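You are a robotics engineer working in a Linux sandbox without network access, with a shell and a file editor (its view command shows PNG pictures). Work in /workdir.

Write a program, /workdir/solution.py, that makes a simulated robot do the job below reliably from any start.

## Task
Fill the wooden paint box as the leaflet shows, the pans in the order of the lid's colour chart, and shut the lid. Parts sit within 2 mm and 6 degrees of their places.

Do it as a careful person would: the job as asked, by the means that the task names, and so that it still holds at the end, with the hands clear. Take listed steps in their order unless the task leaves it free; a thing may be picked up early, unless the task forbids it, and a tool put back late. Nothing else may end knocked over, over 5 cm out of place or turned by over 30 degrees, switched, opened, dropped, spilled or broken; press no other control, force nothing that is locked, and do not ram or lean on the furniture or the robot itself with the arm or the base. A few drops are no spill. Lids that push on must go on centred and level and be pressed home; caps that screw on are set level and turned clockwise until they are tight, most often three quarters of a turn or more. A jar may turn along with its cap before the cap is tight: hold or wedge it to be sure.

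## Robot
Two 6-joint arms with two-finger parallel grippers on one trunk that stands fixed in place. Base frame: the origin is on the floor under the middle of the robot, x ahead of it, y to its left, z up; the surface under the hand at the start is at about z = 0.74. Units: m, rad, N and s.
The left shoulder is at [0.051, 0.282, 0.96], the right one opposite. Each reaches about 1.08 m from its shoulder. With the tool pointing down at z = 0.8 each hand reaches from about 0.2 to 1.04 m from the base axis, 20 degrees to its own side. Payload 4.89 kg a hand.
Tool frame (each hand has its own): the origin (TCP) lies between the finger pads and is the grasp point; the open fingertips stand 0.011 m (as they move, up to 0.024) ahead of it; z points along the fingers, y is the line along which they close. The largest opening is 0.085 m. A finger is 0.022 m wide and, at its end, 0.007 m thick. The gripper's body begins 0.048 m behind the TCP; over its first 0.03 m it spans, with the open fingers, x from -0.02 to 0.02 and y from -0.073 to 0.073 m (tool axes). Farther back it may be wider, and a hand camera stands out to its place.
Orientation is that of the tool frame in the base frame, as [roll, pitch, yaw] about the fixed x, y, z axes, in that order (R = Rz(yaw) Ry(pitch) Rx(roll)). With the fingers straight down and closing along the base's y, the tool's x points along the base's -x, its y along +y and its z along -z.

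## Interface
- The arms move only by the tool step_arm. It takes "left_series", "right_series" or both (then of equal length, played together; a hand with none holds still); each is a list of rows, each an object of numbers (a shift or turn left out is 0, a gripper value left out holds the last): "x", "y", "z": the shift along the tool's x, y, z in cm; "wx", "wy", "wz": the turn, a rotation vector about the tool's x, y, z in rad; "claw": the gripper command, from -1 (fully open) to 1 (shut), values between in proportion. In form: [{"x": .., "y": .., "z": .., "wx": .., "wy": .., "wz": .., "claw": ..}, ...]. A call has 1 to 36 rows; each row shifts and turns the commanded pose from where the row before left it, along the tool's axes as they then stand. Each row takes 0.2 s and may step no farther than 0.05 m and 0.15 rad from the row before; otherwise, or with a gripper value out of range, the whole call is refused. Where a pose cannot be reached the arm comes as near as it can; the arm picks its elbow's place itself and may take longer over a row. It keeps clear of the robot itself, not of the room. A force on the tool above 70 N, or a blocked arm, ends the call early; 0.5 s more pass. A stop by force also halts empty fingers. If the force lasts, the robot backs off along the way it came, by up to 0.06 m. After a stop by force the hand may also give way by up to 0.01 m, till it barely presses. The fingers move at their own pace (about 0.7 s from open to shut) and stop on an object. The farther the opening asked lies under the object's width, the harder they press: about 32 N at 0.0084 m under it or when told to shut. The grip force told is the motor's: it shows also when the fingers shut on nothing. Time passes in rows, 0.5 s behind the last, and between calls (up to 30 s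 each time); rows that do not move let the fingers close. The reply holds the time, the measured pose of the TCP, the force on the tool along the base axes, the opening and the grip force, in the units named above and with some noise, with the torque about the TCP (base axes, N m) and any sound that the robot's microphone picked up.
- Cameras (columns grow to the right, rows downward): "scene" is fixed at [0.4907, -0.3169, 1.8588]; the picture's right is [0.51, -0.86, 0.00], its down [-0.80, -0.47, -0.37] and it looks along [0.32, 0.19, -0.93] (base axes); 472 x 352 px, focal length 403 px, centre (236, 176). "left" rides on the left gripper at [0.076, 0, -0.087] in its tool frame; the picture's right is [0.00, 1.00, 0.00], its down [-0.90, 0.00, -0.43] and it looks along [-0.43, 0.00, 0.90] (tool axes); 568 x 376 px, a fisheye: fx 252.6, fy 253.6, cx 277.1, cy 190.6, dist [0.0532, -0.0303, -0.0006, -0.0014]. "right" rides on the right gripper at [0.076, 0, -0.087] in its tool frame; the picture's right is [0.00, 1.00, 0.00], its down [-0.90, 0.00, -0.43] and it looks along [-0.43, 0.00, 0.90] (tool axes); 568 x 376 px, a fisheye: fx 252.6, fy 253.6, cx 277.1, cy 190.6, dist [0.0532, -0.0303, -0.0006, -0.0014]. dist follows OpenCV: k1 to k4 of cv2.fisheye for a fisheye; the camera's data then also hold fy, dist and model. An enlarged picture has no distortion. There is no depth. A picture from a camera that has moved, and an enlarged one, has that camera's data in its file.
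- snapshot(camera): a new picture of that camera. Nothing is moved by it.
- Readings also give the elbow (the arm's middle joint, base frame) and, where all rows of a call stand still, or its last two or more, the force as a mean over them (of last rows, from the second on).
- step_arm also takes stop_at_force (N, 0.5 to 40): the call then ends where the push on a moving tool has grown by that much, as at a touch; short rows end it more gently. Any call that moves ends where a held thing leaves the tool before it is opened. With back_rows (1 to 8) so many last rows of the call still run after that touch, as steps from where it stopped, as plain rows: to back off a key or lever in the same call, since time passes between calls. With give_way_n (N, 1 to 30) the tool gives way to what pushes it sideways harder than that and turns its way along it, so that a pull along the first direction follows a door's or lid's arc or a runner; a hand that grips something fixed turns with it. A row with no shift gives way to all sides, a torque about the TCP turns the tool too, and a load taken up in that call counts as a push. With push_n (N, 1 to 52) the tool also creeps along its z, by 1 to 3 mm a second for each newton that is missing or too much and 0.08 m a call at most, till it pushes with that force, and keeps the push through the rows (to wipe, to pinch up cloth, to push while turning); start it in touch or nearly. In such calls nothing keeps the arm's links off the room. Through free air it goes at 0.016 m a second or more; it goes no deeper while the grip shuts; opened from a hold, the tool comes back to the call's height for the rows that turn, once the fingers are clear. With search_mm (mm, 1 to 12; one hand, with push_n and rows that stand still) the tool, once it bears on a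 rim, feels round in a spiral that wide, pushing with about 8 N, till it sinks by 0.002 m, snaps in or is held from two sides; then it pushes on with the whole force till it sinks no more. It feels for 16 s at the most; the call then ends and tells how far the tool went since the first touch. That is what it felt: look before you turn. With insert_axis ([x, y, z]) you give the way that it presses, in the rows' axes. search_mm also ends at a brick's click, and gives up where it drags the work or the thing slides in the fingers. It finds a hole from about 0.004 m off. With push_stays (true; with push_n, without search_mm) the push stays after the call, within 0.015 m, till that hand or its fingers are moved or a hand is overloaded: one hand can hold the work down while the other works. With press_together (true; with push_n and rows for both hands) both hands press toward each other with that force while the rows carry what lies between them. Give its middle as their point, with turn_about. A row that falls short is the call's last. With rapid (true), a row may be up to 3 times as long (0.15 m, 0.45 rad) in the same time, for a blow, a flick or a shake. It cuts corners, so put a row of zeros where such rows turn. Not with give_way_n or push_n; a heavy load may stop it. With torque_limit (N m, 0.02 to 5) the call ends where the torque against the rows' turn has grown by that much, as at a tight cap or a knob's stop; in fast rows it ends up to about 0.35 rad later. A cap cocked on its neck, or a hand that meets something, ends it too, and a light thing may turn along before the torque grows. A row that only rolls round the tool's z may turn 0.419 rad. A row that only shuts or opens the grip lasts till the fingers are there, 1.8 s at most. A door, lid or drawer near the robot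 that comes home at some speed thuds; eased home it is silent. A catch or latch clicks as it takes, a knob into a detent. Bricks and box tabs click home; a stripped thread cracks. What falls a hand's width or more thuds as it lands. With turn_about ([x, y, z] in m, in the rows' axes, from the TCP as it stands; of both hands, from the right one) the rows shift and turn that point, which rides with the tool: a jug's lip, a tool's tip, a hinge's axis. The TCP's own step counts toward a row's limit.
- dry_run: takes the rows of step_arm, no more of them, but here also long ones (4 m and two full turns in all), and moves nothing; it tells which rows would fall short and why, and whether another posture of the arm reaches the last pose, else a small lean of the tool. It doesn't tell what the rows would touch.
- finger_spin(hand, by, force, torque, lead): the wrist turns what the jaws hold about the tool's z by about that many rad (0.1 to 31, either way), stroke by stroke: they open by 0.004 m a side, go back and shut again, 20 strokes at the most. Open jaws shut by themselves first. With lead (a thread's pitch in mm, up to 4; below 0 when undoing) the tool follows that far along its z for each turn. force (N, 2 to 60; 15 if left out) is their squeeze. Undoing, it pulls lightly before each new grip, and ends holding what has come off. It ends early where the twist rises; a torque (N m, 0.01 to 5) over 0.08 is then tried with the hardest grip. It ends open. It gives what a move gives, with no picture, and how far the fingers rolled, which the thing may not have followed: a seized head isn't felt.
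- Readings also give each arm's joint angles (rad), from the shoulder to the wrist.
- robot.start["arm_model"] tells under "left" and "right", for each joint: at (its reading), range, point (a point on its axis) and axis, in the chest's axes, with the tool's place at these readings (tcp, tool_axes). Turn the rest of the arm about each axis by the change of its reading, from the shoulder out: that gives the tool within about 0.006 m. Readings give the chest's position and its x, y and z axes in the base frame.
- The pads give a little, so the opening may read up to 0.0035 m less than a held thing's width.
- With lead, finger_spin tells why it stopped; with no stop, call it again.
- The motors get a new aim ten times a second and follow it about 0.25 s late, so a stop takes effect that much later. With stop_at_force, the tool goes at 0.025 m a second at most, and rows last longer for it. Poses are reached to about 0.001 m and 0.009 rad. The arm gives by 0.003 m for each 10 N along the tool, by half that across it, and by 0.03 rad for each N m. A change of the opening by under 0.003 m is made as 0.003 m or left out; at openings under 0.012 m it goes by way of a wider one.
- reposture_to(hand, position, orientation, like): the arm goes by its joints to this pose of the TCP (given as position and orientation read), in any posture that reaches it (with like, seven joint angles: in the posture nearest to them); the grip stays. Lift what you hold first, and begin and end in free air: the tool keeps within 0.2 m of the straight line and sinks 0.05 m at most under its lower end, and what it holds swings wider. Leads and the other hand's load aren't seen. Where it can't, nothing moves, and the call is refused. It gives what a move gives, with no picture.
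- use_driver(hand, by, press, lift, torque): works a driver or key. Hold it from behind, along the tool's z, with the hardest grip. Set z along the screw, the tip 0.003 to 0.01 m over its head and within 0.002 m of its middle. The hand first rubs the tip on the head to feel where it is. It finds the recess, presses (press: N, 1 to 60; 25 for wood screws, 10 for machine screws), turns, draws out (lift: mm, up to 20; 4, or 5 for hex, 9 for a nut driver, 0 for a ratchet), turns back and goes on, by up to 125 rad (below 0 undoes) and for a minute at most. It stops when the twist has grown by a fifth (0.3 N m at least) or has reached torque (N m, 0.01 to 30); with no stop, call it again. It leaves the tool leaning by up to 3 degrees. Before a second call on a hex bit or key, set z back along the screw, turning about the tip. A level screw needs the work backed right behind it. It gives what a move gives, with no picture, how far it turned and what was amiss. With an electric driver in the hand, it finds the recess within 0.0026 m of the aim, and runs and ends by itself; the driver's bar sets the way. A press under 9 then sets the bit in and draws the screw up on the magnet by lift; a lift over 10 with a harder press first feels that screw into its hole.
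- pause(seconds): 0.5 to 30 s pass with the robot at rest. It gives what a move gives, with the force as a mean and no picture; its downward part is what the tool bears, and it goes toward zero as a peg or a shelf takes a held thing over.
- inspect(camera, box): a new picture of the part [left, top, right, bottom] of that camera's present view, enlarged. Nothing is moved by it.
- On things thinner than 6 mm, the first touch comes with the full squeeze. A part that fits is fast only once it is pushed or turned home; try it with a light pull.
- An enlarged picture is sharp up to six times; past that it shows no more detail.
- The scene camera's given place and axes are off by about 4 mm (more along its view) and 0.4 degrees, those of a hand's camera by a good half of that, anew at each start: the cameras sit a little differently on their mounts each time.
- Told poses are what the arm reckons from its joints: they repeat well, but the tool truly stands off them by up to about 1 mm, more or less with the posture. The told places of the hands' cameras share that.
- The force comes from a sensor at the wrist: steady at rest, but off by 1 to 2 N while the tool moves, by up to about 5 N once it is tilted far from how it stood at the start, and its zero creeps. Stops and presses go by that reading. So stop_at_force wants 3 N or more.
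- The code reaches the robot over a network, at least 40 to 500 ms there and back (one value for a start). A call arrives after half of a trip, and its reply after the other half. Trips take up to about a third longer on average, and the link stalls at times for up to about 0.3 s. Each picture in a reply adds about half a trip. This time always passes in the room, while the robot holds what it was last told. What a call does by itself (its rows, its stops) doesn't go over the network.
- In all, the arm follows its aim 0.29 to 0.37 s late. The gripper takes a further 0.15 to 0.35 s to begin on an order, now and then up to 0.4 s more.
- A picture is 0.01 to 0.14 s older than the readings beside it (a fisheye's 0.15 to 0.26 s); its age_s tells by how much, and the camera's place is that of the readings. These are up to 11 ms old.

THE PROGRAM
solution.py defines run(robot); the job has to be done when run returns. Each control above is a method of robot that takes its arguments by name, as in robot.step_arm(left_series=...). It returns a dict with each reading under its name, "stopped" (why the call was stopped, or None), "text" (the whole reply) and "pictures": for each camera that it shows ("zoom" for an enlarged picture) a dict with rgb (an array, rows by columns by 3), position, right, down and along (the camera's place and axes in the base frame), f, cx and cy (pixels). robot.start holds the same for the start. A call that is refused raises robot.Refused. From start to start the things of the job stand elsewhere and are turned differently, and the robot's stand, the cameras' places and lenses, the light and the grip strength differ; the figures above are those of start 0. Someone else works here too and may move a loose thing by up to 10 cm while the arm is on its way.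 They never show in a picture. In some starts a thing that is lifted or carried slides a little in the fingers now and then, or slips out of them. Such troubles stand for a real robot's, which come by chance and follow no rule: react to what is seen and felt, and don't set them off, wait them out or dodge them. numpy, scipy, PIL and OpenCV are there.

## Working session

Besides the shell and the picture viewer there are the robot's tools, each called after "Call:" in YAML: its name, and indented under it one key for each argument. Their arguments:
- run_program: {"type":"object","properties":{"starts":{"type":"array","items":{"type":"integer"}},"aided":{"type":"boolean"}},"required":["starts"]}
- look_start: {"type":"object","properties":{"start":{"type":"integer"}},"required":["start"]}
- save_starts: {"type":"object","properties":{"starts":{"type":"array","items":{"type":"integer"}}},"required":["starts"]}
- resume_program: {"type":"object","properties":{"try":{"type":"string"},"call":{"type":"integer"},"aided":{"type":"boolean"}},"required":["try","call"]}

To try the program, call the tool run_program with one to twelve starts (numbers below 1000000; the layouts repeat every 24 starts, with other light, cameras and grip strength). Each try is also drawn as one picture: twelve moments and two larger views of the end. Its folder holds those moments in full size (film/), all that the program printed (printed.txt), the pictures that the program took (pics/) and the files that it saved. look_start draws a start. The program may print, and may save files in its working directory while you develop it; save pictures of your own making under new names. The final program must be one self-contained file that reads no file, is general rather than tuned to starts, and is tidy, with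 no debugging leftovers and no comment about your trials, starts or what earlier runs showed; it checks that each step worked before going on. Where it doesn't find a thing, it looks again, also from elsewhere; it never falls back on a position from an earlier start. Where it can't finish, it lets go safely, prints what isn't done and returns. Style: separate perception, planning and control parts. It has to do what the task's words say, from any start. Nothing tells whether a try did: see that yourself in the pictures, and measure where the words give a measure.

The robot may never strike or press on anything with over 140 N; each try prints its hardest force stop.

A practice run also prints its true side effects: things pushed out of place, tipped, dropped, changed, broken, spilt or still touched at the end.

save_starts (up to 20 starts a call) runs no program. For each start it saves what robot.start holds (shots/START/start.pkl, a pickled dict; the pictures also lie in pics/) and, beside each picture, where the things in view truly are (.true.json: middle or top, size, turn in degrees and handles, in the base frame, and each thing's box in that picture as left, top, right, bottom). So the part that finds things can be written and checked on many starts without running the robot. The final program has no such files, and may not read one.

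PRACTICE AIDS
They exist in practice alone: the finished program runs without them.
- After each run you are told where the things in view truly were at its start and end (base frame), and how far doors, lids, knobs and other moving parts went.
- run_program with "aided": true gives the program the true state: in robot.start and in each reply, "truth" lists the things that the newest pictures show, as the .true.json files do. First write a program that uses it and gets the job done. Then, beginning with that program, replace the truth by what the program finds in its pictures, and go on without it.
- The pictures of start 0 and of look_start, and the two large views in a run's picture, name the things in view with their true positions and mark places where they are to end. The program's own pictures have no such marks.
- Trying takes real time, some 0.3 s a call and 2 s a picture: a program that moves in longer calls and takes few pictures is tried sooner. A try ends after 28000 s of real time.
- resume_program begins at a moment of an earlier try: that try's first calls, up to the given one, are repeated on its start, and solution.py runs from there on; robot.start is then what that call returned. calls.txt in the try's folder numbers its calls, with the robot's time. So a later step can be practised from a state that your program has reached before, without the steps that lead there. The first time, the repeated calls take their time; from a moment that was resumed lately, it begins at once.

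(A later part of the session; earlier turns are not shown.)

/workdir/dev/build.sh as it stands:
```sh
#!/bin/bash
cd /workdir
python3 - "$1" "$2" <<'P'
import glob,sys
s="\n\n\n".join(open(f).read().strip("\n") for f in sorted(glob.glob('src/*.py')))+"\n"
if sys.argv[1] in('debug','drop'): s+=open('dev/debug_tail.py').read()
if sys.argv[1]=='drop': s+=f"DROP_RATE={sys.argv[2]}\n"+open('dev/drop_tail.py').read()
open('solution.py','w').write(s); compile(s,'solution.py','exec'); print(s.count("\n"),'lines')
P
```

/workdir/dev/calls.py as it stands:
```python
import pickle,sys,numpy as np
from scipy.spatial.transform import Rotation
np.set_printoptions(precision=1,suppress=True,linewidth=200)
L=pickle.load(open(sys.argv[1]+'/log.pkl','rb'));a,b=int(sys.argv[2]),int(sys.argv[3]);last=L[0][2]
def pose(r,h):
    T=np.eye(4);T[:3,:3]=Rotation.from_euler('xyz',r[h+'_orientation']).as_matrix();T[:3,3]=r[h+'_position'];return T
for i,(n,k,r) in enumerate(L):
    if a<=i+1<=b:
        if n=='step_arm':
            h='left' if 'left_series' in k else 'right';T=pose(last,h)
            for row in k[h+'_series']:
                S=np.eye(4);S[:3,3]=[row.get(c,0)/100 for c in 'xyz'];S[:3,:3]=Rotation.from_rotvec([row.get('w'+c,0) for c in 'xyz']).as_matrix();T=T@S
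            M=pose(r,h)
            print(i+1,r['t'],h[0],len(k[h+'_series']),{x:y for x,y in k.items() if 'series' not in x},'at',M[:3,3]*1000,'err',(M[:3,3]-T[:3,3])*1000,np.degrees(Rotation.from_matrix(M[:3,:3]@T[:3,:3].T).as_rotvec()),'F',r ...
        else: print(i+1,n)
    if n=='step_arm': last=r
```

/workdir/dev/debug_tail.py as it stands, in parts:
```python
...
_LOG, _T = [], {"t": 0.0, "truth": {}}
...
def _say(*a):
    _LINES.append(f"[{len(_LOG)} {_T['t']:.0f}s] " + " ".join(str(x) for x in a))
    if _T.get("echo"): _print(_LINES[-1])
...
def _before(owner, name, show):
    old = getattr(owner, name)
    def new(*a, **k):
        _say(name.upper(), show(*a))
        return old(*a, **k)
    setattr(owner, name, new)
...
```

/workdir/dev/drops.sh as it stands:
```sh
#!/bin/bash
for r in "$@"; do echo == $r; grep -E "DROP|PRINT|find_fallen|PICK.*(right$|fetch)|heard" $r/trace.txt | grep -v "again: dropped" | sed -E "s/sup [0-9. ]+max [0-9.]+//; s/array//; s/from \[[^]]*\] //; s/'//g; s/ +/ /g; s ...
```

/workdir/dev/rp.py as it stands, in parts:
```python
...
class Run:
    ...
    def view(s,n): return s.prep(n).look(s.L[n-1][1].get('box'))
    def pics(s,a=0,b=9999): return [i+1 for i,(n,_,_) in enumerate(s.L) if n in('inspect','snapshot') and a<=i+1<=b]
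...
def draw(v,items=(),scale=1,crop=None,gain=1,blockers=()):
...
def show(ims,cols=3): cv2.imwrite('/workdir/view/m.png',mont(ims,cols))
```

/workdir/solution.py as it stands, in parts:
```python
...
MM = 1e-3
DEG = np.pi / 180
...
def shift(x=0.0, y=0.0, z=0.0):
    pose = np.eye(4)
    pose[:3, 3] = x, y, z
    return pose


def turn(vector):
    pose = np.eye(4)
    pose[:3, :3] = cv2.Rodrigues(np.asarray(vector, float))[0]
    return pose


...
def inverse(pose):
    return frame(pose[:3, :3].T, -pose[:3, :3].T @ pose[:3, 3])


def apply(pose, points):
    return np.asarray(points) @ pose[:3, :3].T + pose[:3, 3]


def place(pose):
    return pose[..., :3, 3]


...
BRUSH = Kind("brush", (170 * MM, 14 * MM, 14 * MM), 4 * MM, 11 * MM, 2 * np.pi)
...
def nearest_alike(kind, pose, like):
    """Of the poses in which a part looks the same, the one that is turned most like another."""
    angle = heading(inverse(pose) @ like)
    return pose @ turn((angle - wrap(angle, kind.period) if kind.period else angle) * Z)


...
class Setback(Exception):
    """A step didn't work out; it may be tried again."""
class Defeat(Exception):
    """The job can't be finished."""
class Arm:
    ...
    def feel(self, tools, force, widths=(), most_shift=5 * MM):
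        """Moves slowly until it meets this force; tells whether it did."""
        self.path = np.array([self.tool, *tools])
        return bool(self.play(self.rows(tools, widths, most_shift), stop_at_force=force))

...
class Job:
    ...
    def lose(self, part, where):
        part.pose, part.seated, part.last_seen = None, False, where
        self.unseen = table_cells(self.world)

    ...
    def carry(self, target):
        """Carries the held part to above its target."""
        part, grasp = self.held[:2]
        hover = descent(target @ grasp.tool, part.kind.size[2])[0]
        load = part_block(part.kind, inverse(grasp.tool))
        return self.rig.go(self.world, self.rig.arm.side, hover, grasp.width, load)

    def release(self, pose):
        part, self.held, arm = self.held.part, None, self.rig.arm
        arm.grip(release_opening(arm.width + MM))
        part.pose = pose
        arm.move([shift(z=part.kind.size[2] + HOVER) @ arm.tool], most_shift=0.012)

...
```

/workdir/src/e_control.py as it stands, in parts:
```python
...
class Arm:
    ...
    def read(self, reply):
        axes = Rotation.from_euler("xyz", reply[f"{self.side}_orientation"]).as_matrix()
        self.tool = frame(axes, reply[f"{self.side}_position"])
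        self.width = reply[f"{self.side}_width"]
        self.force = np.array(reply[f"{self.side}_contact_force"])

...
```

```bash
cd /workdir && cat > dev/special_tail.py <<'E'

# ---- puts parts in awkward places on purpose, to practise the recovery ----
_RNG = np.random.default_rng()
_SPECIAL = {"brush": [shift(-.014, -.093, -.004), shift(.02, -.042, .009), shift(.0, -.1, .018) @ turn(50 * DEG * Z), shift(-0.02, 0.0, .018) @ turn(25 * DEG * Z)],
            "red pan": [shift(0.0, 0.072, 0.01) @ turn(np.pi / 2 * Z)], "blue pan": [shift(0.02, -0.099, 0.0) @ turn(np.pi / 2 * Z)]}
_FAKE = {"orange pan", "green pan", "water cup"}
_seat = Job.seat
def _seat_special(job, part, seat):
    W, arm = job.world, job.rig.arm
    if _SPECIAL.get(part.name):
        target = W.box @ _SPECIAL[part.name].pop(0)
        if part.kind is not BRUSH: target = nearest_alike(part.kind, target, W.box @ seat @ turn(0.1 * Z))
        job.carry(shift(z=0.015) @ target)
        arm.feel([target @ job.held.grasp.tool], 5)
        job.release(None)
        job.lose(part, place(target))
        _T["truth"].clear()
        arm.robot.snapshot(camera=arm.side)
        t = [t for n, t in _T["truth"].items() if n.endswith(part.name)]
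        _say("DROP", part.name, "to", t and (np.round(apply(inverse(W.box), t[0]["centre"]) / MM), "abs", t[0]["centre"], "yaw", t[0].get("yaw"), "tilt", t[0]["tilt"]))
        raise Setback("dropped")
    if part.name in _FAKE:
        _FAKE.remove(part.name)
        a = _RNG.uniform(np.pi, 2 * np.pi); r = _RNG.uniform(0.02, 0.1); w = _RNG.uniform(-.3, .3)
        _say("PRINT fake", round(r * np.cos(a), 3), round(r * np.sin(a), 3), round(w, 2))
        W.box = W.box @ shift(r * np.cos(a), r * np.sin(a)) @ turn(w * Z)
    if part.kind is BRUSH and place(W.box)[0] < 0.83:
        job.carry(W.box @ seat)
        raise Defeat("test")
    return _seat(job, part, seat)
Job.seat = _seat_special
E
sed -i "s/in('debug','drop')/in('debug','drop','special')/; s/^open('solution.py'/if sys.argv[1]=='special': s+=open('dev\/special_tail.py').read()\nopen('solution.py'/" dev/build.sh
cat >> dev/debug_tail.py <<'E'
_before(Job, "drag_out", lambda j, p: f"{p.name} PRINT")
_before(Job, "search_box", lambda j: "PRINT")
E
dev/build.sh special
```

```text
2213 lines
```

Call:
run_program:
  starts: [17,20,18]
  aided: true

```text
start 17: the program ran to its end; ended at 175 s after 79 calls; force stops 0; side effects: pb red is still touched; picture: runs/015_start17/film.png
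truly, at the start (base frame, m): wooden paint box middle [0.872, -0.135, 0.751], turned 15.0 degrees; large green pan middle [0.748, 0.251, 0.748], turned 40.0 degrees; large red pan middle [0.534, 0.004, 0.748], turned -25.0 degrees; large blue pan middle [0.62, 0.12, 0.748], turned 37.0 degrees; large yellow pan middle [0.685, 0.243, 0.748], turned -47.0 degrees; large black pan middle [0.608, 0.043, 0.748], turned 10.0 degrees; large pink pan middle [0.826, 0.19, 0.748], turned -14.0 degrees; large brown pan middle [0.697, 0.027, 0.748], turned -174.0 degrees; large teal pan middle [0.767, -0.359, 0.748], turned -167.0 degrees; large orange pan middle [0.696, -0.371, 0.748], turned -48.0 degrees; large purple pan middle [0.731, -0.289, 0.748], turned 165.0 degrees; steel water cup middle [0.691, -0.213, 0.751], turned 171.0 degrees; white wax block middle [0.58, -0.133, 0.747], turned -5.0 degrees; travel brush middle [0.827, -0.401, 0.747], turned 143.0 degrees; paint box lid middle [0.835, 0.005, 0.824], turned to 125.0 degrees (shut 0.0, open 125.0)
truly, at the end (base frame, m): wooden paint box middle [0.872, -0.135, 0.751], turned 15.0 degrees; large green pan middle [0.748, 0.251, 0.748], turned 40.0 degrees; large red pan middle [0.854, -0.066, 0.772], turned 105.0 degrees; large blue pan middle [0.62, 0.12, 0.748], turned 37.0 degrees; large yellow pan middle [0.771, -0.112, 0.763], turned 15.0 degrees; large black pan middle [0.608, 0.043, 0.748], turned 10.0 degrees; large pink pan middle [0.826, 0.19, 0.748], turned -14.0 degrees; large brown pan middle [0.697, 0.027, 0.748], turned -174.0 degrees; large teal pan middle [0.767, -0.359, 0.748], turned -167.0 degrees; large orange pan middle [0.801, -0.105, 0.763], turned 15.0 degrees; large purple pan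 middle [0.731, -0.289, 0.748], turned 165.0 degrees; steel water cup middle [0.691, -0.213, 0.751], turned 171.0 degrees; white wax block middle [0.58, -0.133, 0.747], turned -5.0 degrees; travel brush middle [0.827, -0.401, 0.747], turned 143.0 degrees; paint box lid middle [0.835, 0.005, 0.824], turned to 125.0 degrees (shut 0.0, open 125.0)
truly, parts that move: paint box lid turns from 0 (shut) to 125 (open) degrees: 125 at the start, 125 to 125 on the way, 125 at the end
[54] Trying again: the box isn't where it was.
[80] e 1909, in advance
    self.seat(part, transfer.seat)
    ~~~~~~~~~^^^^^^^^^^^^^^^^^^^^^
  File "solution.py", line 2197, in _seat_special
    job.release(None)
    ~~~~~~~~~~~^^^^^^
  File "solution.py", line 2144, in new
    _say(name.upper(), show(*a))
                       ~~~~^^^^
  File "solution.py", line 2163, in <lambda>
    _before(Job, "release", lambda j, p: f"off {_six(inverse(p @ j.held[1].tool) @ j.rig.arm.tool)} w {j.rig.arm.width/MM:.1f} F {j.rig.arm.force}")
                                                             ~~^~~~~~~~~~~~~~~~
ValueError: matmul: Input operand 0 does not have enough dimensions (has 0, gufunc core with signature (n?,k),(k,m?)->(n?,m?) requires 1)

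cpu 33s sim 175s calls 80

start 20: the program ran to its end; ended at 212 s after 80 calls; force stops 0; side effects: pb red is still touched; picture: runs/015_start20/film.png
truly, at the start (base frame, m): wooden paint box middle [0.81, -0.02, 0.751], turned -90.0 degrees; large green pan middle [0.654, 0.152, 0.748], turned -115.0 degrees; large red pan middle [0.842, 0.3, 0.748], turned 81.0 degrees; large blue pan middle [0.651, 0.016, 0.748], turned 174.0 degrees; large yellow pan middle [0.766, 0.141, 0.748], turned 173.0 degrees; large black pan middle [0.62, -0.119, 0.748], turned -124.0 degrees; large pink pan middle [0.874, 0.223, 0.748], turned 163.0 degrees; large brown pan middle [0.686, -0.276, 0.748], turned 89.0 degrees; large teal pan middle [0.757, -0.277, 0.748], turned 5.0 degrees; large orange pan middle [0.826, -0.299, 0.748], turned 85.0 degrees; large purple pan middle [0.93, -0.264, 0.748], turned -6.0 degrees; steel water cup middle [0.699, -0.185, 0.751], turned -148.0 degrees; white wax block middle [0.845, 0.155, 0.747], turned -120.0 degrees; travel brush middle [0.877, -0.255, 0.747], turned 158.0 degrees; paint box leaflet middle [1.092, -0.333, 0.873], turned -82.0 degrees
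truly, at the end (base frame, m): wooden paint box middle [0.81, -0.02, 0.751], turned -90.0 degrees; large green pan middle [0.654, 0.152, 0.748], turned -115.0 degrees; large red pan middle [0.881, -0.02, 0.773], turned 0.0 degrees; large blue pan middle [0.651, 0.016, 0.748], turned 174.0 degrees; large yellow pan middle [0.858, 0.072, 0.763], turned 90.0 degrees; large black pan middle [0.62, -0.119, 0.748], turned -124.0 degrees; large pink pan middle [0.874, 0.223, 0.748], turned 163.0 degrees; large brown pan middle [0.686, -0.276, 0.748], turned 89.0 degrees; large teal pan middle [0.757, -0.277, 0.748], turned 5.0 degrees; large orange pan middle [0.858, 0.041, 0.763], turned -91.0 degrees; large purple pan middle [0.93, -0.264, 0.748], turned -6.0 degrees; steel water cup middle [0.699, -0.185, 0.751], turned -148.0 degrees; white wax block middle [0.845, 0.155, 0.747], turned -120.0 degrees; travel brush middle [0.877, -0.255, 0.747], turned 158.0 degrees; paint box lid middle [0.954, -0.02, 0.824], turned to 125.0 degrees (shut 0.0, open 125.0); paint box leaflet middle [1.092, -0.333, 0.873], turned -82.0 degrees
truly, parts that move: paint box lid turns from 0 (shut) to 125 (open) degrees: 125 at the start, 125 to 125 on the way, 125 at the end
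[54] Trying again: the box isn't where it was.
[81] e 1909, in advance
    self.seat(part, transfer.seat)
    ~~~~~~~~~^^^^^^^^^^^^^^^^^^^^^
  File "solution.py", line 2197, in _seat_special
    job.release(None)
    ~~~~~~~~~~~^^^^^^
  File "solution.py", line 2144, in new
    _say(name.upper(), show(*a))
                       ~~~~^^^^
  File "solution.py", line 2163, in <lambda>
    _before(Job, "release", lambda j, p: f"off {_six(inverse(p @ j.held[1].tool) @ j.rig.arm.tool)} w {j.rig.arm.width/MM:.1f} F {j.rig.arm.force}")
                                                             ~~^~~~~~~~~~~~~~~~
ValueError: matmul: Input operand 0 does not have enough dimensions (has 0, gufunc core with signature (n?,k),(k,m?)->(n?,m?) requires 1)

cpu 32s sim 212s calls 81

start 18: the program ran to its end; ended at 283 s after 113 calls; force stops 0; side effects: pb red is still touched; picture: runs/015_start18/film.png
truly, at the start (base frame, m): wooden paint box middle [0.795, 0.032, 0.751], turned -7.0 degrees; large green pan middle [0.584, 0.076, 0.748], turned -10.0 degrees; large red pan middle [0.761, 0.202, 0.748], turned 129.0 degrees; large blue pan middle [1.004, 0.222, 0.748], turned -40.0 degrees; large yellow pan middle [0.693, 0.28, 0.748], turned -167.0 degrees; large black pan middle [0.92, 0.24, 0.748], turned 49.0 degrees; large pink pan middle [0.761, 0.277, 0.748], turned -140.0 degrees; large brown pan middle [0.613, -0.148, 0.748], turned -155.0 degrees; large teal pan middle [0.588, -0.033, 0.748], turned 139.0 degrees; large orange pan middle [0.725, -0.298, 0.748], turned 102.0 degrees; large purple pan middle [0.627, -0.251, 0.748], turned 169.0 degrees; steel water cup middle [0.887, -0.309, 0.751], turned 78.0 degrees; white wax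 block middle [0.879, 0.171, 0.747], turned -113.0 degrees; travel brush middle [0.771, -0.166, 0.747], turned 131.0 degrees; paint box lid middle [0.813, 0.176, 0.824], turned to 125.0 degrees (shut 0.0, open 125.0)
truly, at the end (base frame, m): wooden paint box middle [0.789, 0.033, 0.751], turned -9.0 degrees; large green pan middle [0.584, 0.076, 0.748], turned -10.0 degrees; large red pan middle [0.801, 0.105, 0.772], turned -99.0 degrees; large blue pan middle [1.004, 0.222, 0.748], turned -40.0 degrees; large yellow pan middle [0.706, 0.095, 0.763], turned 170.0 degrees; large black pan middle [0.92, 0.24, 0.748], turned 49.0 degrees; large pink pan middle [0.761, 0.277, 0.748], turned -140.0 degrees; large brown pan middle [0.613, -0.148, 0.748], turned -155.0 degrees; large teal pan middle [0.588, -0.033, 0.748], turned 139.0 degrees; large orange pan middle [0.736, 0.091, 0.763], turned 171.0 degrees; large purple pan middle [0.627, -0.251, 0.748], turned 169.0 degrees; steel water cup middle [0.887, -0.309, 0.751], turned 78.0 degrees; white wax block middle [0.512, 0.094, 0.747], turned -24.0 degrees; travel brush middle [0.771, -0.166, 0.747], turned 131.0 degrees; paint box lid middle [0.812, 0.176, 0.824], turned to 125.0 degrees (shut 0.0, open 125.0)
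truly, parts that move: paint box lid turns from 0 (shut) to 125 (open) degrees: 125 at the start, 81.6 to 125 on the way, 125 at the end
[87] Trying again: the box isn't where it was.
[114] e 1909, in advance
    self.seat(part, transfer.seat)
    ~~~~~~~~~^^^^^^^^^^^^^^^^^^^^^
  File "solution.py", line 2197, in _seat_special
    job.release(None)
    ~~~~~~~~~~~^^^^^^
  File "solution.py", line 2144, in new
    _say(name.upper(), show(*a))
                       ~~~~^^^^
  File "solution.py", line 2163, in <lambda>
    _before(Job, "release", lambda j, p: f"off {_six(inverse(p @ j.held[1].tool) @ j.rig.arm.tool)} w {j.rig.arm.width/MM:.1f} F {j.rig.arm.force}")
                                                             ~~^~~~~~~~~~~~~~~~
ValueError: matmul: Input operand 0 does not have enough dimensions (has 0, gufunc core with signature (n?,k),(k,m?)->(n?,m?) requires 1)

cpu 45s sim 283s calls 114
```

```bash
cd /workdir; dev/drops.sh runs/015_*
```

```text
== runs/015_start17
[50] PRINT fake 0.046 -0.073 0.04
[52] SEARCH_BOX PRINT
[54] ! the box isnt where it was.
[80] PRINT e 1909, in advance
== runs/015_start18
[38] PICK red pan left tilt 10 w38 o50 fetch
[48] PICK wax block left tilt 10 w24 o36 fetch
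[83] PRINT fake 0.092 -0.024 0.13
[85] SEARCH_BOX PRINT
[87] ! the box isnt where it was.
[114] PRINT e 1909, in advance
== runs/015_start20
[50] PRINT fake -0.005 -0.073 -0.04
[52] SEARCH_BOX PRINT
[54] ! the box isnt where it was.
[81] PRINT e 1909, in advance
```

```bash
cd /workdir && sed -i 's/_before(Job, "release", lambda j, p: f"off/_before(Job, "release", lambda j, p: p is not None and f"off/' dev/debug_tail.py && dev/build.sh special; grep -n "STOP\|fit_box\|wiggle\|RELEASE\|fit_seated\|fit_held\|PICK\|LEAD" runs/015_start18/trace.txt | cut -c1-170
```

```text
2213 lines
6:[30 38s] LEAD_LID 125 -> 82
9:[38 90s] PICK red pan left tilt 10 w38 o50 fetch
10:[44 104s] STOP row 13 (left hand): the force on the tool changed by as muc
11:[44 104s] RELEASE off (-0.3 -0.5 -0.3 | 0.0 0.1 -0.2) w 38.0 F [0.2 0.6 0.9]
13:[48 117s] PICK wax block left tilt 10 w24 o36 fetch
14:[54 134s] RELEASE off (-0.6 -0.0 -0.2 | 0.1 0.1 -0.2) w 23.9 F [-0.4  0.2  1.4]
15:[56 137s] LEAD_LID 82 -> 125
18:[64 162s] PICK yellow pan left tilt 20 w38 o50 
19:[70 175s] fit_box sup 1.00 1.00 (1.5 0.6 -0.0 | -0.0 0.0 -0.0) 795.2,31.9,762.0@-7.4
20:[70 175s] fit_held sup 0.88 0.88 max 0.88 (0.1 0.0 0.1 | 0.0 0.2 0.3)
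21:[72 180s] STOP row 8 (left hand): the force on the tool changed by as much
22:[73 197s] wiggle_down the left tool went since the first touch: [-0.0037, 0.0044, -0.0035]
23:[73 197s] RELEASE off (4.3 3.8 -1.9 | 1.0 -0.1 2.5) w 38.0 F [-1.8  1.2  8.6]
24:[76 201s] fit_box sup 0.98 0.98 (-6.1 0.4 -0.2 | -0.0 0.1 -1.9) 789.2,33.0,761.8@-9.2
25:[76 201s] fit_seated yellow pan True sup 1.00 (0.0 0.2 0.0 | -0.0 0.0 -0.8) true [ 0.1 -0.1  0. ]
27:[79 209s] PICK orange pan right tilt 0 w38 o50 
29:[85 222s] fit_box sup 0.18 0.20 None
33:[90 234s] STOP row 12 (right hand): the force on the tool changed by as mu
34:[90 234s] RELEASE off (-0.0 0.4 -2.9 | -0.1 0.2 0.1) w 38.0 F [0.1 0.3 0.8]
36:[94 239s] PICK orange pan right tilt 0 w38 o50 
37:[100 250s] fit_box sup 0.95 0.95 (0.3 0.1 -0.2 | -0.0 0.0 -0.0) 789.2,33.5,761.8@-9.1
38:[100 250s] fit_held sup 0.94 0.94 max 0.94 (-0.0 0.0 -0.4 | -0.0 0.5 -0.2)
39:[102 255s] RELEASE off (-0.8 0.1 -0.5 | 0.1 0.9 -0.3) w 38.0 F [-0.4  0.4 -0.2]
40:[105 258s] fit_box sup 0.96 0.96 (0.1 0.1 -0.1 | -0.0 0.0 0.0) 789.4,33.6,761.9@-9.1
41:[105 258s] fit_seated orange pan True sup 1.00 (-0.2 0.1 0.0 | -0.0 -0.0 0.4) true [-0.5  0.9  0. ]
43:[108 266s] PICK red pan left tilt 0 w38 o50 
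```

Call:
run_program:
  starts: [17,20,18]
  aided: true

```text
start 17: the program ran to its end; ended at 1177 s after 406 calls; force stops 0; side effects: none; picture: runs/016_start17/film.png
truly, at the start (base frame, m): wooden paint box middle [0.872, -0.135, 0.751], turned 15.0 degrees; large green pan middle [0.748, 0.251, 0.748], turned 40.0 degrees; large red pan middle [0.534, 0.004, 0.748], turned -25.0 degrees; large blue pan middle [0.62, 0.12, 0.748], turned 37.0 degrees; large yellow pan middle [0.685, 0.243, 0.748], turned -47.0 degrees; large black pan middle [0.608, 0.043, 0.748], turned 10.0 degrees; large pink pan middle [0.826, 0.19, 0.748], turned -14.0 degrees; large brown pan middle [0.697, 0.027, 0.748], turned -174.0 degrees; large teal pan middle [0.767, -0.359, 0.748], turned -167.0 degrees; large orange pan middle [0.696, -0.371, 0.748], turned -48.0 degrees; large purple pan middle [0.731, -0.289, 0.748], turned 165.0 degrees; steel water cup middle [0.691, -0.213, 0.751], turned 171.0 degrees; white wax block middle [0.58, -0.133, 0.747], turned -5.0 degrees; travel brush middle [0.827, -0.401, 0.747], turned 143.0 degrees; paint box lid middle [0.835, 0.005, 0.824], turned to 125.0 degrees (shut 0.0, open 125.0)
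truly, at the end (base frame, m): wooden paint box middle [0.872, -0.135, 0.751], turned 15.0 degrees; large green pan middle [0.847, -0.156, 0.763], turned 15.0 degrees; large red pan middle [0.831, -0.096, 0.763], turned 15.0 degrees; large blue pan middle [0.787, -0.172, 0.763], turned -165.0 degrees; large yellow pan middle [0.771, -0.112, 0.763], turned 15.0 degrees; large black pan middle [0.907, -0.14, 0.763], turned 15.0 degrees; large pink pan middle [0.861, -0.088, 0.763], turned 15.0 degrees; large brown pan middle [0.877, -0.148, 0.763], turned -165.0 degrees; large teal pan middle [0.817, -0.164, 0.763], turned -165.0 degrees; large orange pan middle [0.801, -0.104, 0.763], turned 15.0 degrees; large purple pan middle [0.891, -0.08, 0.763], turned -165.0 degrees; steel water cup middle [0.941, -0.069, 0.761], turned -144.0 degrees; white wax block middle [0.956, -0.127, 0.764], turned 15.0 degrees; travel brush middle [0.894, -0.239, 0.747], turned 104.0 degrees
truly, parts that move: paint box lid turns from 0 (shut) to 125 (open) degrees: 125 at the start, 125 to 125 on the way, 125 at the end
[54] Trying again: the box isn't where it was.
[183] Trying again: the box isn't where it was.
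[250] Trying again: the box isn't where it was.
[406] Giving up: a step failed time and again.
[407] Not done: the brush isn't in its place; the lid isn't shut.
cpu 365s sim 1177s calls 407

start 20: the program ran to its end; ended at 1555 s after 427 calls; force stops 0; side effects: none; picture: runs/016_start20/film.png
truly, at the start (base frame, m): wooden paint box middle [0.81, -0.02, 0.751], turned -90.0 degrees; large green pan middle [0.654, 0.152, 0.748], turned -115.0 degrees; large red pan middle [0.842, 0.3, 0.748], turned 81.0 degrees; large blue pan middle [0.651, 0.016, 0.748], turned 174.0 degrees; large yellow pan middle [0.766, 0.141, 0.748], turned 173.0 degrees; large black pan middle [0.62, -0.119, 0.748], turned -124.0 degrees; large pink pan middle [0.874, 0.223, 0.748], turned 163.0 degrees; large brown pan middle [0.686, -0.276, 0.748], turned 89.0 degrees; large teal pan middle [0.757, -0.277, 0.748], turned 5.0 degrees; large orange pan middle [0.826, -0.299, 0.748], turned 85.0 degrees; large purple pan middle [0.93, -0.264, 0.748], turned -6.0 degrees; steel water cup middle [0.699, -0.185, 0.751], turned -148.0 degrees; white wax block middle [0.845, 0.155, 0.747], turned -120.0 degrees; travel brush middle [0.877, -0.255, 0.747], turned 158.0 degrees; paint box leaflet middle [1.092, -0.333, 0.873], turned -82.0 degrees
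truly, at the end (base frame, m): wooden paint box middle [0.808, -0.023, 0.751], turned -91.0 degrees; large green pan middle [0.795, 0.007, 0.763], turned 89.0 degrees; large red pan middle [0.857, 0.007, 0.763], turned 89.0 degrees; large blue pan middle [0.795, 0.07, 0.763], turned -91.0 degrees; large yellow pan middle [0.858, 0.069, 0.763], turned 89.0 degrees; large black pan middle [0.794, -0.054, 0.763], turned -91.0 degrees; large pink pan middle [0.857, -0.024, 0.763], turned 89.0 degrees; large brown pan middle [0.795, -0.024, 0.763], turned 89.0 degrees; large teal pan middle [0.795, 0.038, 0.763], turned 89.0 degrees; large orange pan middle [0.857, 0.038, 0.763], turned 89.0 degrees; large purple pan middle [0.856, -0.055, 0.763], turned 89.0 degrees; steel water cup middle [0.853, -0.106, 0.761], turned -164.0 degrees; white wax block middle [0.793, -0.105, 0.764], turned 90.0 degrees; travel brush middle [0.762, -0.05, 0.769], turned 162.0 degrees
truly, parts that move: paint box lid turns from 0 (shut) to 125 (open) degrees: 125 at the start, 125 to 125 on the way, 125 at the end
[46] Trying again: the orange pan isn't where it was.
[58] Trying again: the box isn't where it was.
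[193] Trying again: the box isn't where it was.
[264] Trying again: the box isn't where it was.
[427] Giving up: a step failed time and again.
[428] Not done: the brush isn't in its place; the lid isn't shut.
cpu 513s sim 1555s calls 428

start 18: the program ran to its end; ended at 1317 s after 461 calls; force stops 0; side effects: none; picture: runs/016_start18/film.png
truly, at the start (base frame, m): wooden paint box middle [0.795, 0.032, 0.751], turned -7.0 degrees; large green pan middle [0.584, 0.076, 0.748], turned -10.0 degrees; large red pan middle [0.761, 0.202, 0.748], turned 129.0 degrees; large blue pan middle [1.004, 0.222, 0.748], turned -40.0 degrees; large yellow pan middle [0.693, 0.28, 0.748], turned -167.0 degrees; large black pan middle [0.92, 0.24, 0.748], turned 49.0 degrees; large pink pan middle [0.761, 0.277, 0.748], turned -140.0 degrees; large brown pan middle [0.613, -0.148, 0.748], turned -155.0 degrees; large teal pan middle [0.588, -0.033, 0.748], turned 139.0 degrees; large orange pan middle [0.725, -0.298, 0.748], turned 102.0 degrees; large purple pan middle [0.627, -0.251, 0.748], turned 169.0 degrees; steel water cup middle [0.887, -0.309, 0.751], turned 78.0 degrees; white wax block middle [0.879, 0.171, 0.747], turned -113.0 degrees; travel brush middle [0.771, -0.166, 0.747], turned 131.0 degrees; paint box lid middle [0.813, 0.176, 0.824], turned to 125.0 degrees (shut 0.0, open 125.0)
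truly, at the end (base frame, m): wooden paint box middle [0.795, 0.032, 0.751], turned -7.0 degrees; large green pan middle [0.763, 0.022, 0.763], turned -7.0 degrees; large red pan middle [0.771, 0.083, 0.763], turned -7.0 degrees; large blue pan middle [0.701, 0.03, 0.763], turned -7.0 degrees; large yellow pan middle [0.709, 0.091, 0.763], turned 172.0 degrees; large black pan middle [0.824, 0.015, 0.763], turned -7.0 degrees; large pink pan middle [0.802, 0.08, 0.763], turned -7.0 degrees; large brown pan middle [0.794, 0.018, 0.763], turned 173.0 degrees; large teal pan middle [0.732, 0.026, 0.763], turned 173.0 degrees; large orange pan middle [0.74, 0.087, 0.763], turned 173.0 degrees; large purple pan middle [0.833, 0.076, 0.763], turned 173.0 degrees; steel water cup middle [0.883, 0.067, 0.761], turned -109.0 degrees; white wax block middle [0.875, 0.008, 0.764], turned -7.0 degrees; travel brush middle [0.768, -0.076, 0.747], turned 84.0 degrees
truly, parts that move: paint box lid turns from 0 (shut) to 125 (open) degrees: 125 at the start, 81.5 to 125 on the way, 125 at the end
[86] Trying again: the box isn't where it was.
[225] Trying again: the box isn't where it was.
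[307] Trying again: the box isn't where it was.
[461] Giving up: a step failed time and again.
[462] Not done: the brush isn't in its place; the lid isn't shut.
cpu 358s sim 1317s calls 462
```

```bash
cd /workdir; dev/drops.sh runs/016_*
```

```text
== runs/016_start17
[50] PRINT fake 0.029 -0.033 -0.18
[52] SEARCH_BOX PRINT
[54] ! the box isnt where it was.
[83] DROP red pan to (([-0., 71., 8.]), abs, [0.854, -0.066, 0.77], yaw, 105.0, tilt, 0)
[91] find_fallen [26. 38. 16.] q1.00 853.6,-66.0,770.0@104.7 tilt 0
[144] DROP blue pan to (([ 21., -101., -14.]), abs, [0.918, -0.227, 0.748], yaw, 107.0, tilt, 0)
[178] PRINT fake -0.058 -0.035 0.22
[181] SEARCH_BOX PRINT
[183] ! the box isnt where it was.
[246] PRINT fake -0.085 -0.013 0.2
[248] SEARCH_BOX PRINT
[250] ! the box isnt where it was.
[280] DROP brush to (([-15., -93., -15.]), abs, [0.882, -0.229, 0.747], yaw, -114.0, tilt, 90)
[289] find_fallen [170. 14. 14.] q0.62 883.1,-230.4,747.0@16.4 tilt 0
[289] DRAG_OUT brush PRINT
[302] find_fallen [170. 14. 14.] q0.70 886.9,-230.8,747.0@14.5 tilt 0
[302] DRAG_OUT brush PRINT
[315] find_fallen [170. 14. 14.] q0.68 893.5,-235.1,747.0@15.6 tilt 0
[315] DRAG_OUT brush PRINT
[329] find_fallen [170. 14. 14.] q0.65 893.5,-234.7,747.0@15.4 tilt 0
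[329] DRAG_OUT brush PRINT
[343] find_fallen [170. 14. 14.] q0.66 893.3,-235.0,747.0@15.5 tilt 0
[343] DRAG_OUT brush PRINT
[357] find_fallen [170. 14. 14.] q0.65 893.1,-234.7,747.0@15.4 tilt 0
[357] DRAG_OUT brush PRINT
[371] find_fallen [170. 14. 14.] q0.67 892.9,-234.6,747.0@15.3 tilt 0
[371] DRAG_OUT brush PRINT
[378] DRAG_OUT brush PRINT
[385] DRAG_OUT brush PRINT
[392] DRAG_OUT brush PRINT
[399] DRAG_OUT brush PRINT
[406] PRINT Giving up: a step failed time and again.
[407] PRINT Not done: the brush isnt in its place; the lid isnt shut.
== runs/016_start18
[38] PICK red pan left tilt 10 w38 o50 fetch
[48] PICK wax block left tilt 10 w24 o36 fetch
[82] PRINT fake -0.0 -0.023 0.08
[84] SEARCH_BOX PRINT
[86] ! the box isnt where it was.
[116] DROP red pan to (([ 0., 72., 8.]), abs, [0.804, 0.104, 0.77], yaw, -97.0, tilt, 0)
[124] find_fallen [26. 38. 16.] q0.97 803.8,103.8,770.0@83.1 tilt 0
[166] PICK blue pan left tilt 38 w38 o50 fetch
[185] DROP blue pan to (([ 20., -100., -14.]), abs, [0.802, -0.069, 0.748], yaw, 84.0, tilt, 0)
[221] PRINT fake -0.029 -0.05 0.18
[223] SEARCH_BOX PRINT
[225] ! the box isnt where it was.
[260] PICK black pan left tilt 30 w26 o38 fetch
[303] PRINT fake 0.027 -0.054 -0.15
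[305] SEARCH_BOX PRINT
[307] ! the box isnt where it was.
[339] DROP brush to (([-15., -93., -15.]), abs, [0.768, -0.058, 0.747], yaw, -134.0, tilt, 90)
[341] DRAG_OUT brush PRINT
[356] find_fallen [170. 14. 14.] q0.61 767.5,-59.2,747.0@-4.8 tilt 0
[356] DRAG_OUT brush PRINT
[363] DRAG_OUT brush PRINT
[370] DRAG_OUT brush PRINT
[377] DRAG_OUT brush PRINT
[384] DRAG_OUT brush PRINT
[398] find_fallen [170. 14. 14.] q0.72 768.2,-65.6,747.0@-5.1 tilt 0
[398] DRAG_OUT brush PRINT
[412] find_fallen [170. 14. 14.] q0.67 768.1,-65.9,747.0@-5.0 tilt 0
[412] DRAG_OUT brush PRINT
[426] find_fallen [170. 14. 14.] q0.70 767.9,-71.9,747.0@-4.9 tilt 0
[426] DRAG_OUT brush PRINT
[440] find_fallen [170. 14. 14.] q0.63 767.8,-72.0,747.0@-4.6 tilt 0
[440] DRAG_OUT brush PRINT
[454] find_fallen [170. 14. 14.] q0.65 767.9,-72.1,747.0@-4.6 tilt 0
[454] DRAG_OUT brush PRINT
[461] PRINT Giving up: a step failed time and again.
[462] PRINT Not done: the brush isnt in its place; the lid isnt shut.
== runs/016_start20
[46] ! the orange pan isnt where it was.
[54] PRINT fake 0.027 -0.003 0.16
[56] SEARCH_BOX PRINT
[58] ! the box isnt where it was.
[89] DROP red pan to (([-1., 70., 8.]), abs, [0.88, -0.02, 0.77], yaw, -1.0, tilt, 0)
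[98] find_fallen [26. 38. 16.] q0.82 880.8,-20.7,770.0@-0.7 tilt 0
[153] DROP blue pan to (([ 19., -99., -14.]), abs, [0.709, -0.04, 0.748], yaw, -180.0, tilt, 0)
[189] PRINT fake -0.031 -0.028 -0.08
[191] SEARCH_BOX PRINT
[193] ! the box isnt where it was.
[260] PRINT fake 0.012 -0.025 0.28
[262] SEARCH_BOX PRINT
[264] ! the box isnt where it was.
[294] DROP brush to (([ -17., -109., -15.]), abs, [0.7, -0.005, 0.747], yaw, 127.0, tilt, 90)
[296] DRAG_OUT brush PRINT
[310] find_fallen [170. 14. 14.] q0.65 696.7,-6.7,747.0@-101.1 tilt 0
[322] DROP brush to (([ 19., -42., 7.]), abs, [0.766, -0.042, 0.769], yaw, 160.0, tilt, 90)
[328] find_fallen [170. 14. 14.] q0.78 767.1,-42.5,769.0@-91.6 tilt 0
[328] DRAG_OUT brush PRINT
[339] find_fallen [170. 14. 14.] q0.80 767.0,-43.7,769.0@-91.7 tilt 0
[339] DRAG_OUT brush PRINT
[350] find_fallen [170. 14. 14.] q0.88 765.2,-45.7,769.0@-91.7 tilt 0
[350] DRAG_OUT brush PRINT
[361] find_fallen [170. 14. 14.] q0.88 765.1,-46.2,769.0@-91.6 tilt 0
[361] DRAG_OUT brush PRINT
[372] find_fallen [170. 14. 14.] q0.86 764.3,-47.1,769.0@-91.5 tilt 0
[372] DRAG_OUT brush PRINT
[383] find_fallen [170. 14. 14.] q0.85 764.1,-47.7,769.0@-91.7 tilt 0
[383] DRAG_OUT brush PRINT
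[394] find_fallen [170. 14. 14.] q0.82 763.6,-48.5,769.0@-91.5 tilt 0
[394] DRAG_OUT brush PRINT
[405] find_fallen [170. 14. 14.] q0.83 763.5,-48.6,769.0@-92.0 tilt 0
[405] DRAG_OUT brush PRINT
[416] find_fallen [170. 14. 14.] q0.84 762.9,-49.7,769.0@-91.8 tilt 0
[416] DRAG_OUT brush PRINT
[427] find_fallen [170. 14. 14.] q0.84 762.4,-50.6,769.0@-92.2 tilt 0
[427] PRINT Giving up: a step failed time and again.
[428] PRINT Not done: the brush isnt in its place; the lid isnt shut.
```

```bash
cd /workdir && python3 dev/calls.py runs/016_start17 290 295; python3 dev/calls.py runs/016_start17 316 320; python3 dev/calls.py runs/016_start20 329 333;  python3 dev/calls.py runs/016_start20 340 344; cat > /tmp/a.py <<'E'
exec(open('/workdir/dev/rp.py').read())
ims=[]
for name,n,c in [('016_start17',289,[0.882,-0.229,0.747]),('016_start17',329,[0.893,-0.235,0.747]),('016_start20',328,[0.766,-0.042,0.769])]:
    R=Run(name)
    for k in R.pics(n-5,n):
        v=R.view(k); ims.append(draw(v,[],1.6,(np.array(c),420,380)))
show(ims,3)
E
python3 /tmp/a.py
```

```text
290 672.4 r 34 {} at [ 886.5 -232.5  823.3] err [-0.1 -0.1 -0. ] [ 0.1 -0.   0.1] F [0.8, -1.0, 0.3] w 0.0 19.3 
291 674.3 r 5 {} at [ 886.5 -232.3  788. ] err [-0.1  0.  -0.3] [-0.   0.   0.1] F [0.3, -0.6, 0.6] w 0.0 19.3 
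292 678.0 r 15 {'stop_at_force': 4} at [ 886.4 -232.2  777.5] err [-0.2  0.1  2.2] [-0.   0.   0.1] F [1.1, -0.6, 1.5] w 0.0 14.5 row 15 
293 683.4 r 23 {'stop_at_force': 15} at [ 920.5 -250.9  777.3] err [-1.   0.5  0.3] [0. 0. 0.] F [0.2, -0.5, 0.0] w 0.0 19.7 
294 685.4 r 6 {} at [ 920.5 -250.9  823.2] err [-0.  -0.   0.9] [0. 0. 0.] F [0.5, -0.6, -1.3] w 0.0 19.4 
295 688.2 r 9 {} at [ 896.3 -227.4  877.7] err [ 0.1  0.2 -0.2] [ 0.  -0.3 -0. ] F [0.6, -1.2, -1.1] w 0.0849 0.0 
316 808.9 r 5 {} at [ 893.9 -239.1  823.3] err [-0.7 -0.1 -0. ] [0.1 0.  0. ] F [1.5, -1.2, -0.2] w 0.0 18.2 
317 810.7 r 5 {} at [ 894.1 -239.1  787.7] err [-0.5 -0.1 -0.6] [0.1 0.  0.1] F [1.0, -1.0, 0.1] w 0.0 17.2 
318 814.4 r 15 {'stop_at_force': 4} at [ 894.4 -239.2  777.5] err [-0.2 -0.2  2.2] [0.1 0.  0.1] F [0.7, -0.7, 0.6] w 0.0 18.3 row 15 
319 817.8 r 13 {'stop_at_force': 15} at [ 900.  -258.6  777.5] err [ 0.2 -0.1  0.5] [ 0.   0.  -0.1] F [0.6, 0.2, -0.5] w 0.0 18.8 
320 819.9 r 6 {} at [ 899.9 -258.4  822.6] err [-0.1  0.3  0.1] [-0.  -0.   0.1] F [0.5, -1.0, -1.0] w 0.0 17.9 
329 966.5 l 32 {} at [764.5 -45.2 844.4] err [ 0.3 -0.  -0.9] [-0.1  0.3  0.2] F [0.5, 0.1, -0.2] w 0.0 27.5 
330 968.6 l 5 {} at [763.4 -45.4 810. ] err [-0.8 -0.2 -0.3] [-0.3 -0.1 -0.2] F [0.2, 0.2, 0.0] w 0.0 27.3 
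331 972.4 l 15 {'stop_at_force': 4} at [764.7 -45.5 800.5] err [ 0.5 -0.3  3.2] [ 0.4  0.  -0.2] F [0.3, 0.2, 0.7] w 0.0 24.0 row 14 
332 978.2 l 23 {'stop_at_force': 15} at [736.6 -73.4 800.7] err [ 1.  -0.4  0.7] [0. 0. 0.] F [0.6, 1.0, 0.1] w 0.0 27.1 
333 980.6 l 6 {} at [736.8 -74.1 844.8] err [ 0.2 -0.4 -0.9] [0. 0. 0.] F [0.0, 0.4, -0.3] w 0.0 27.2 
340 1032.0 l 32 {} at [764.  -46.2 844.8] err [-0.   0.2 -0.5] [0.2 0.1 0.3] F [0.0, 0.0, 0.2] w 0.0 27.5 
341 1034.2 l 5 {} at [764.2 -46.9 809.9] err [ 0.1 -0.5 -0.4] [-0.1 -0.3 -0.1] F [-0.3, 0.9, 0.5] w 0.0 28.1 
342 1038.0 l 15 {'stop_at_force': 4} at [764.5 -47.1 800.5] err [ 0.4 -0.7  3.2] [-0.1  0.4 -0.1] F [0.1, 0.6, 1.0] w 0.0 27.8 row 14 
343 1043.8 l 23 {'stop_at_force': 15} at [736.7 -75.5 800.8] err [ 1.3 -1.   0.8] [0. 0. 0.] F [-0.2, 0.3, 0.0] w 0.0 27.8 
344 1046.2 l 6 {} at [736.8 -75.5 845.5] err [-0.2 -0.1 -0.3] [0. 0. 0.] F [-0.3, 0.0, -0.4] w 0.0 27.3 
```

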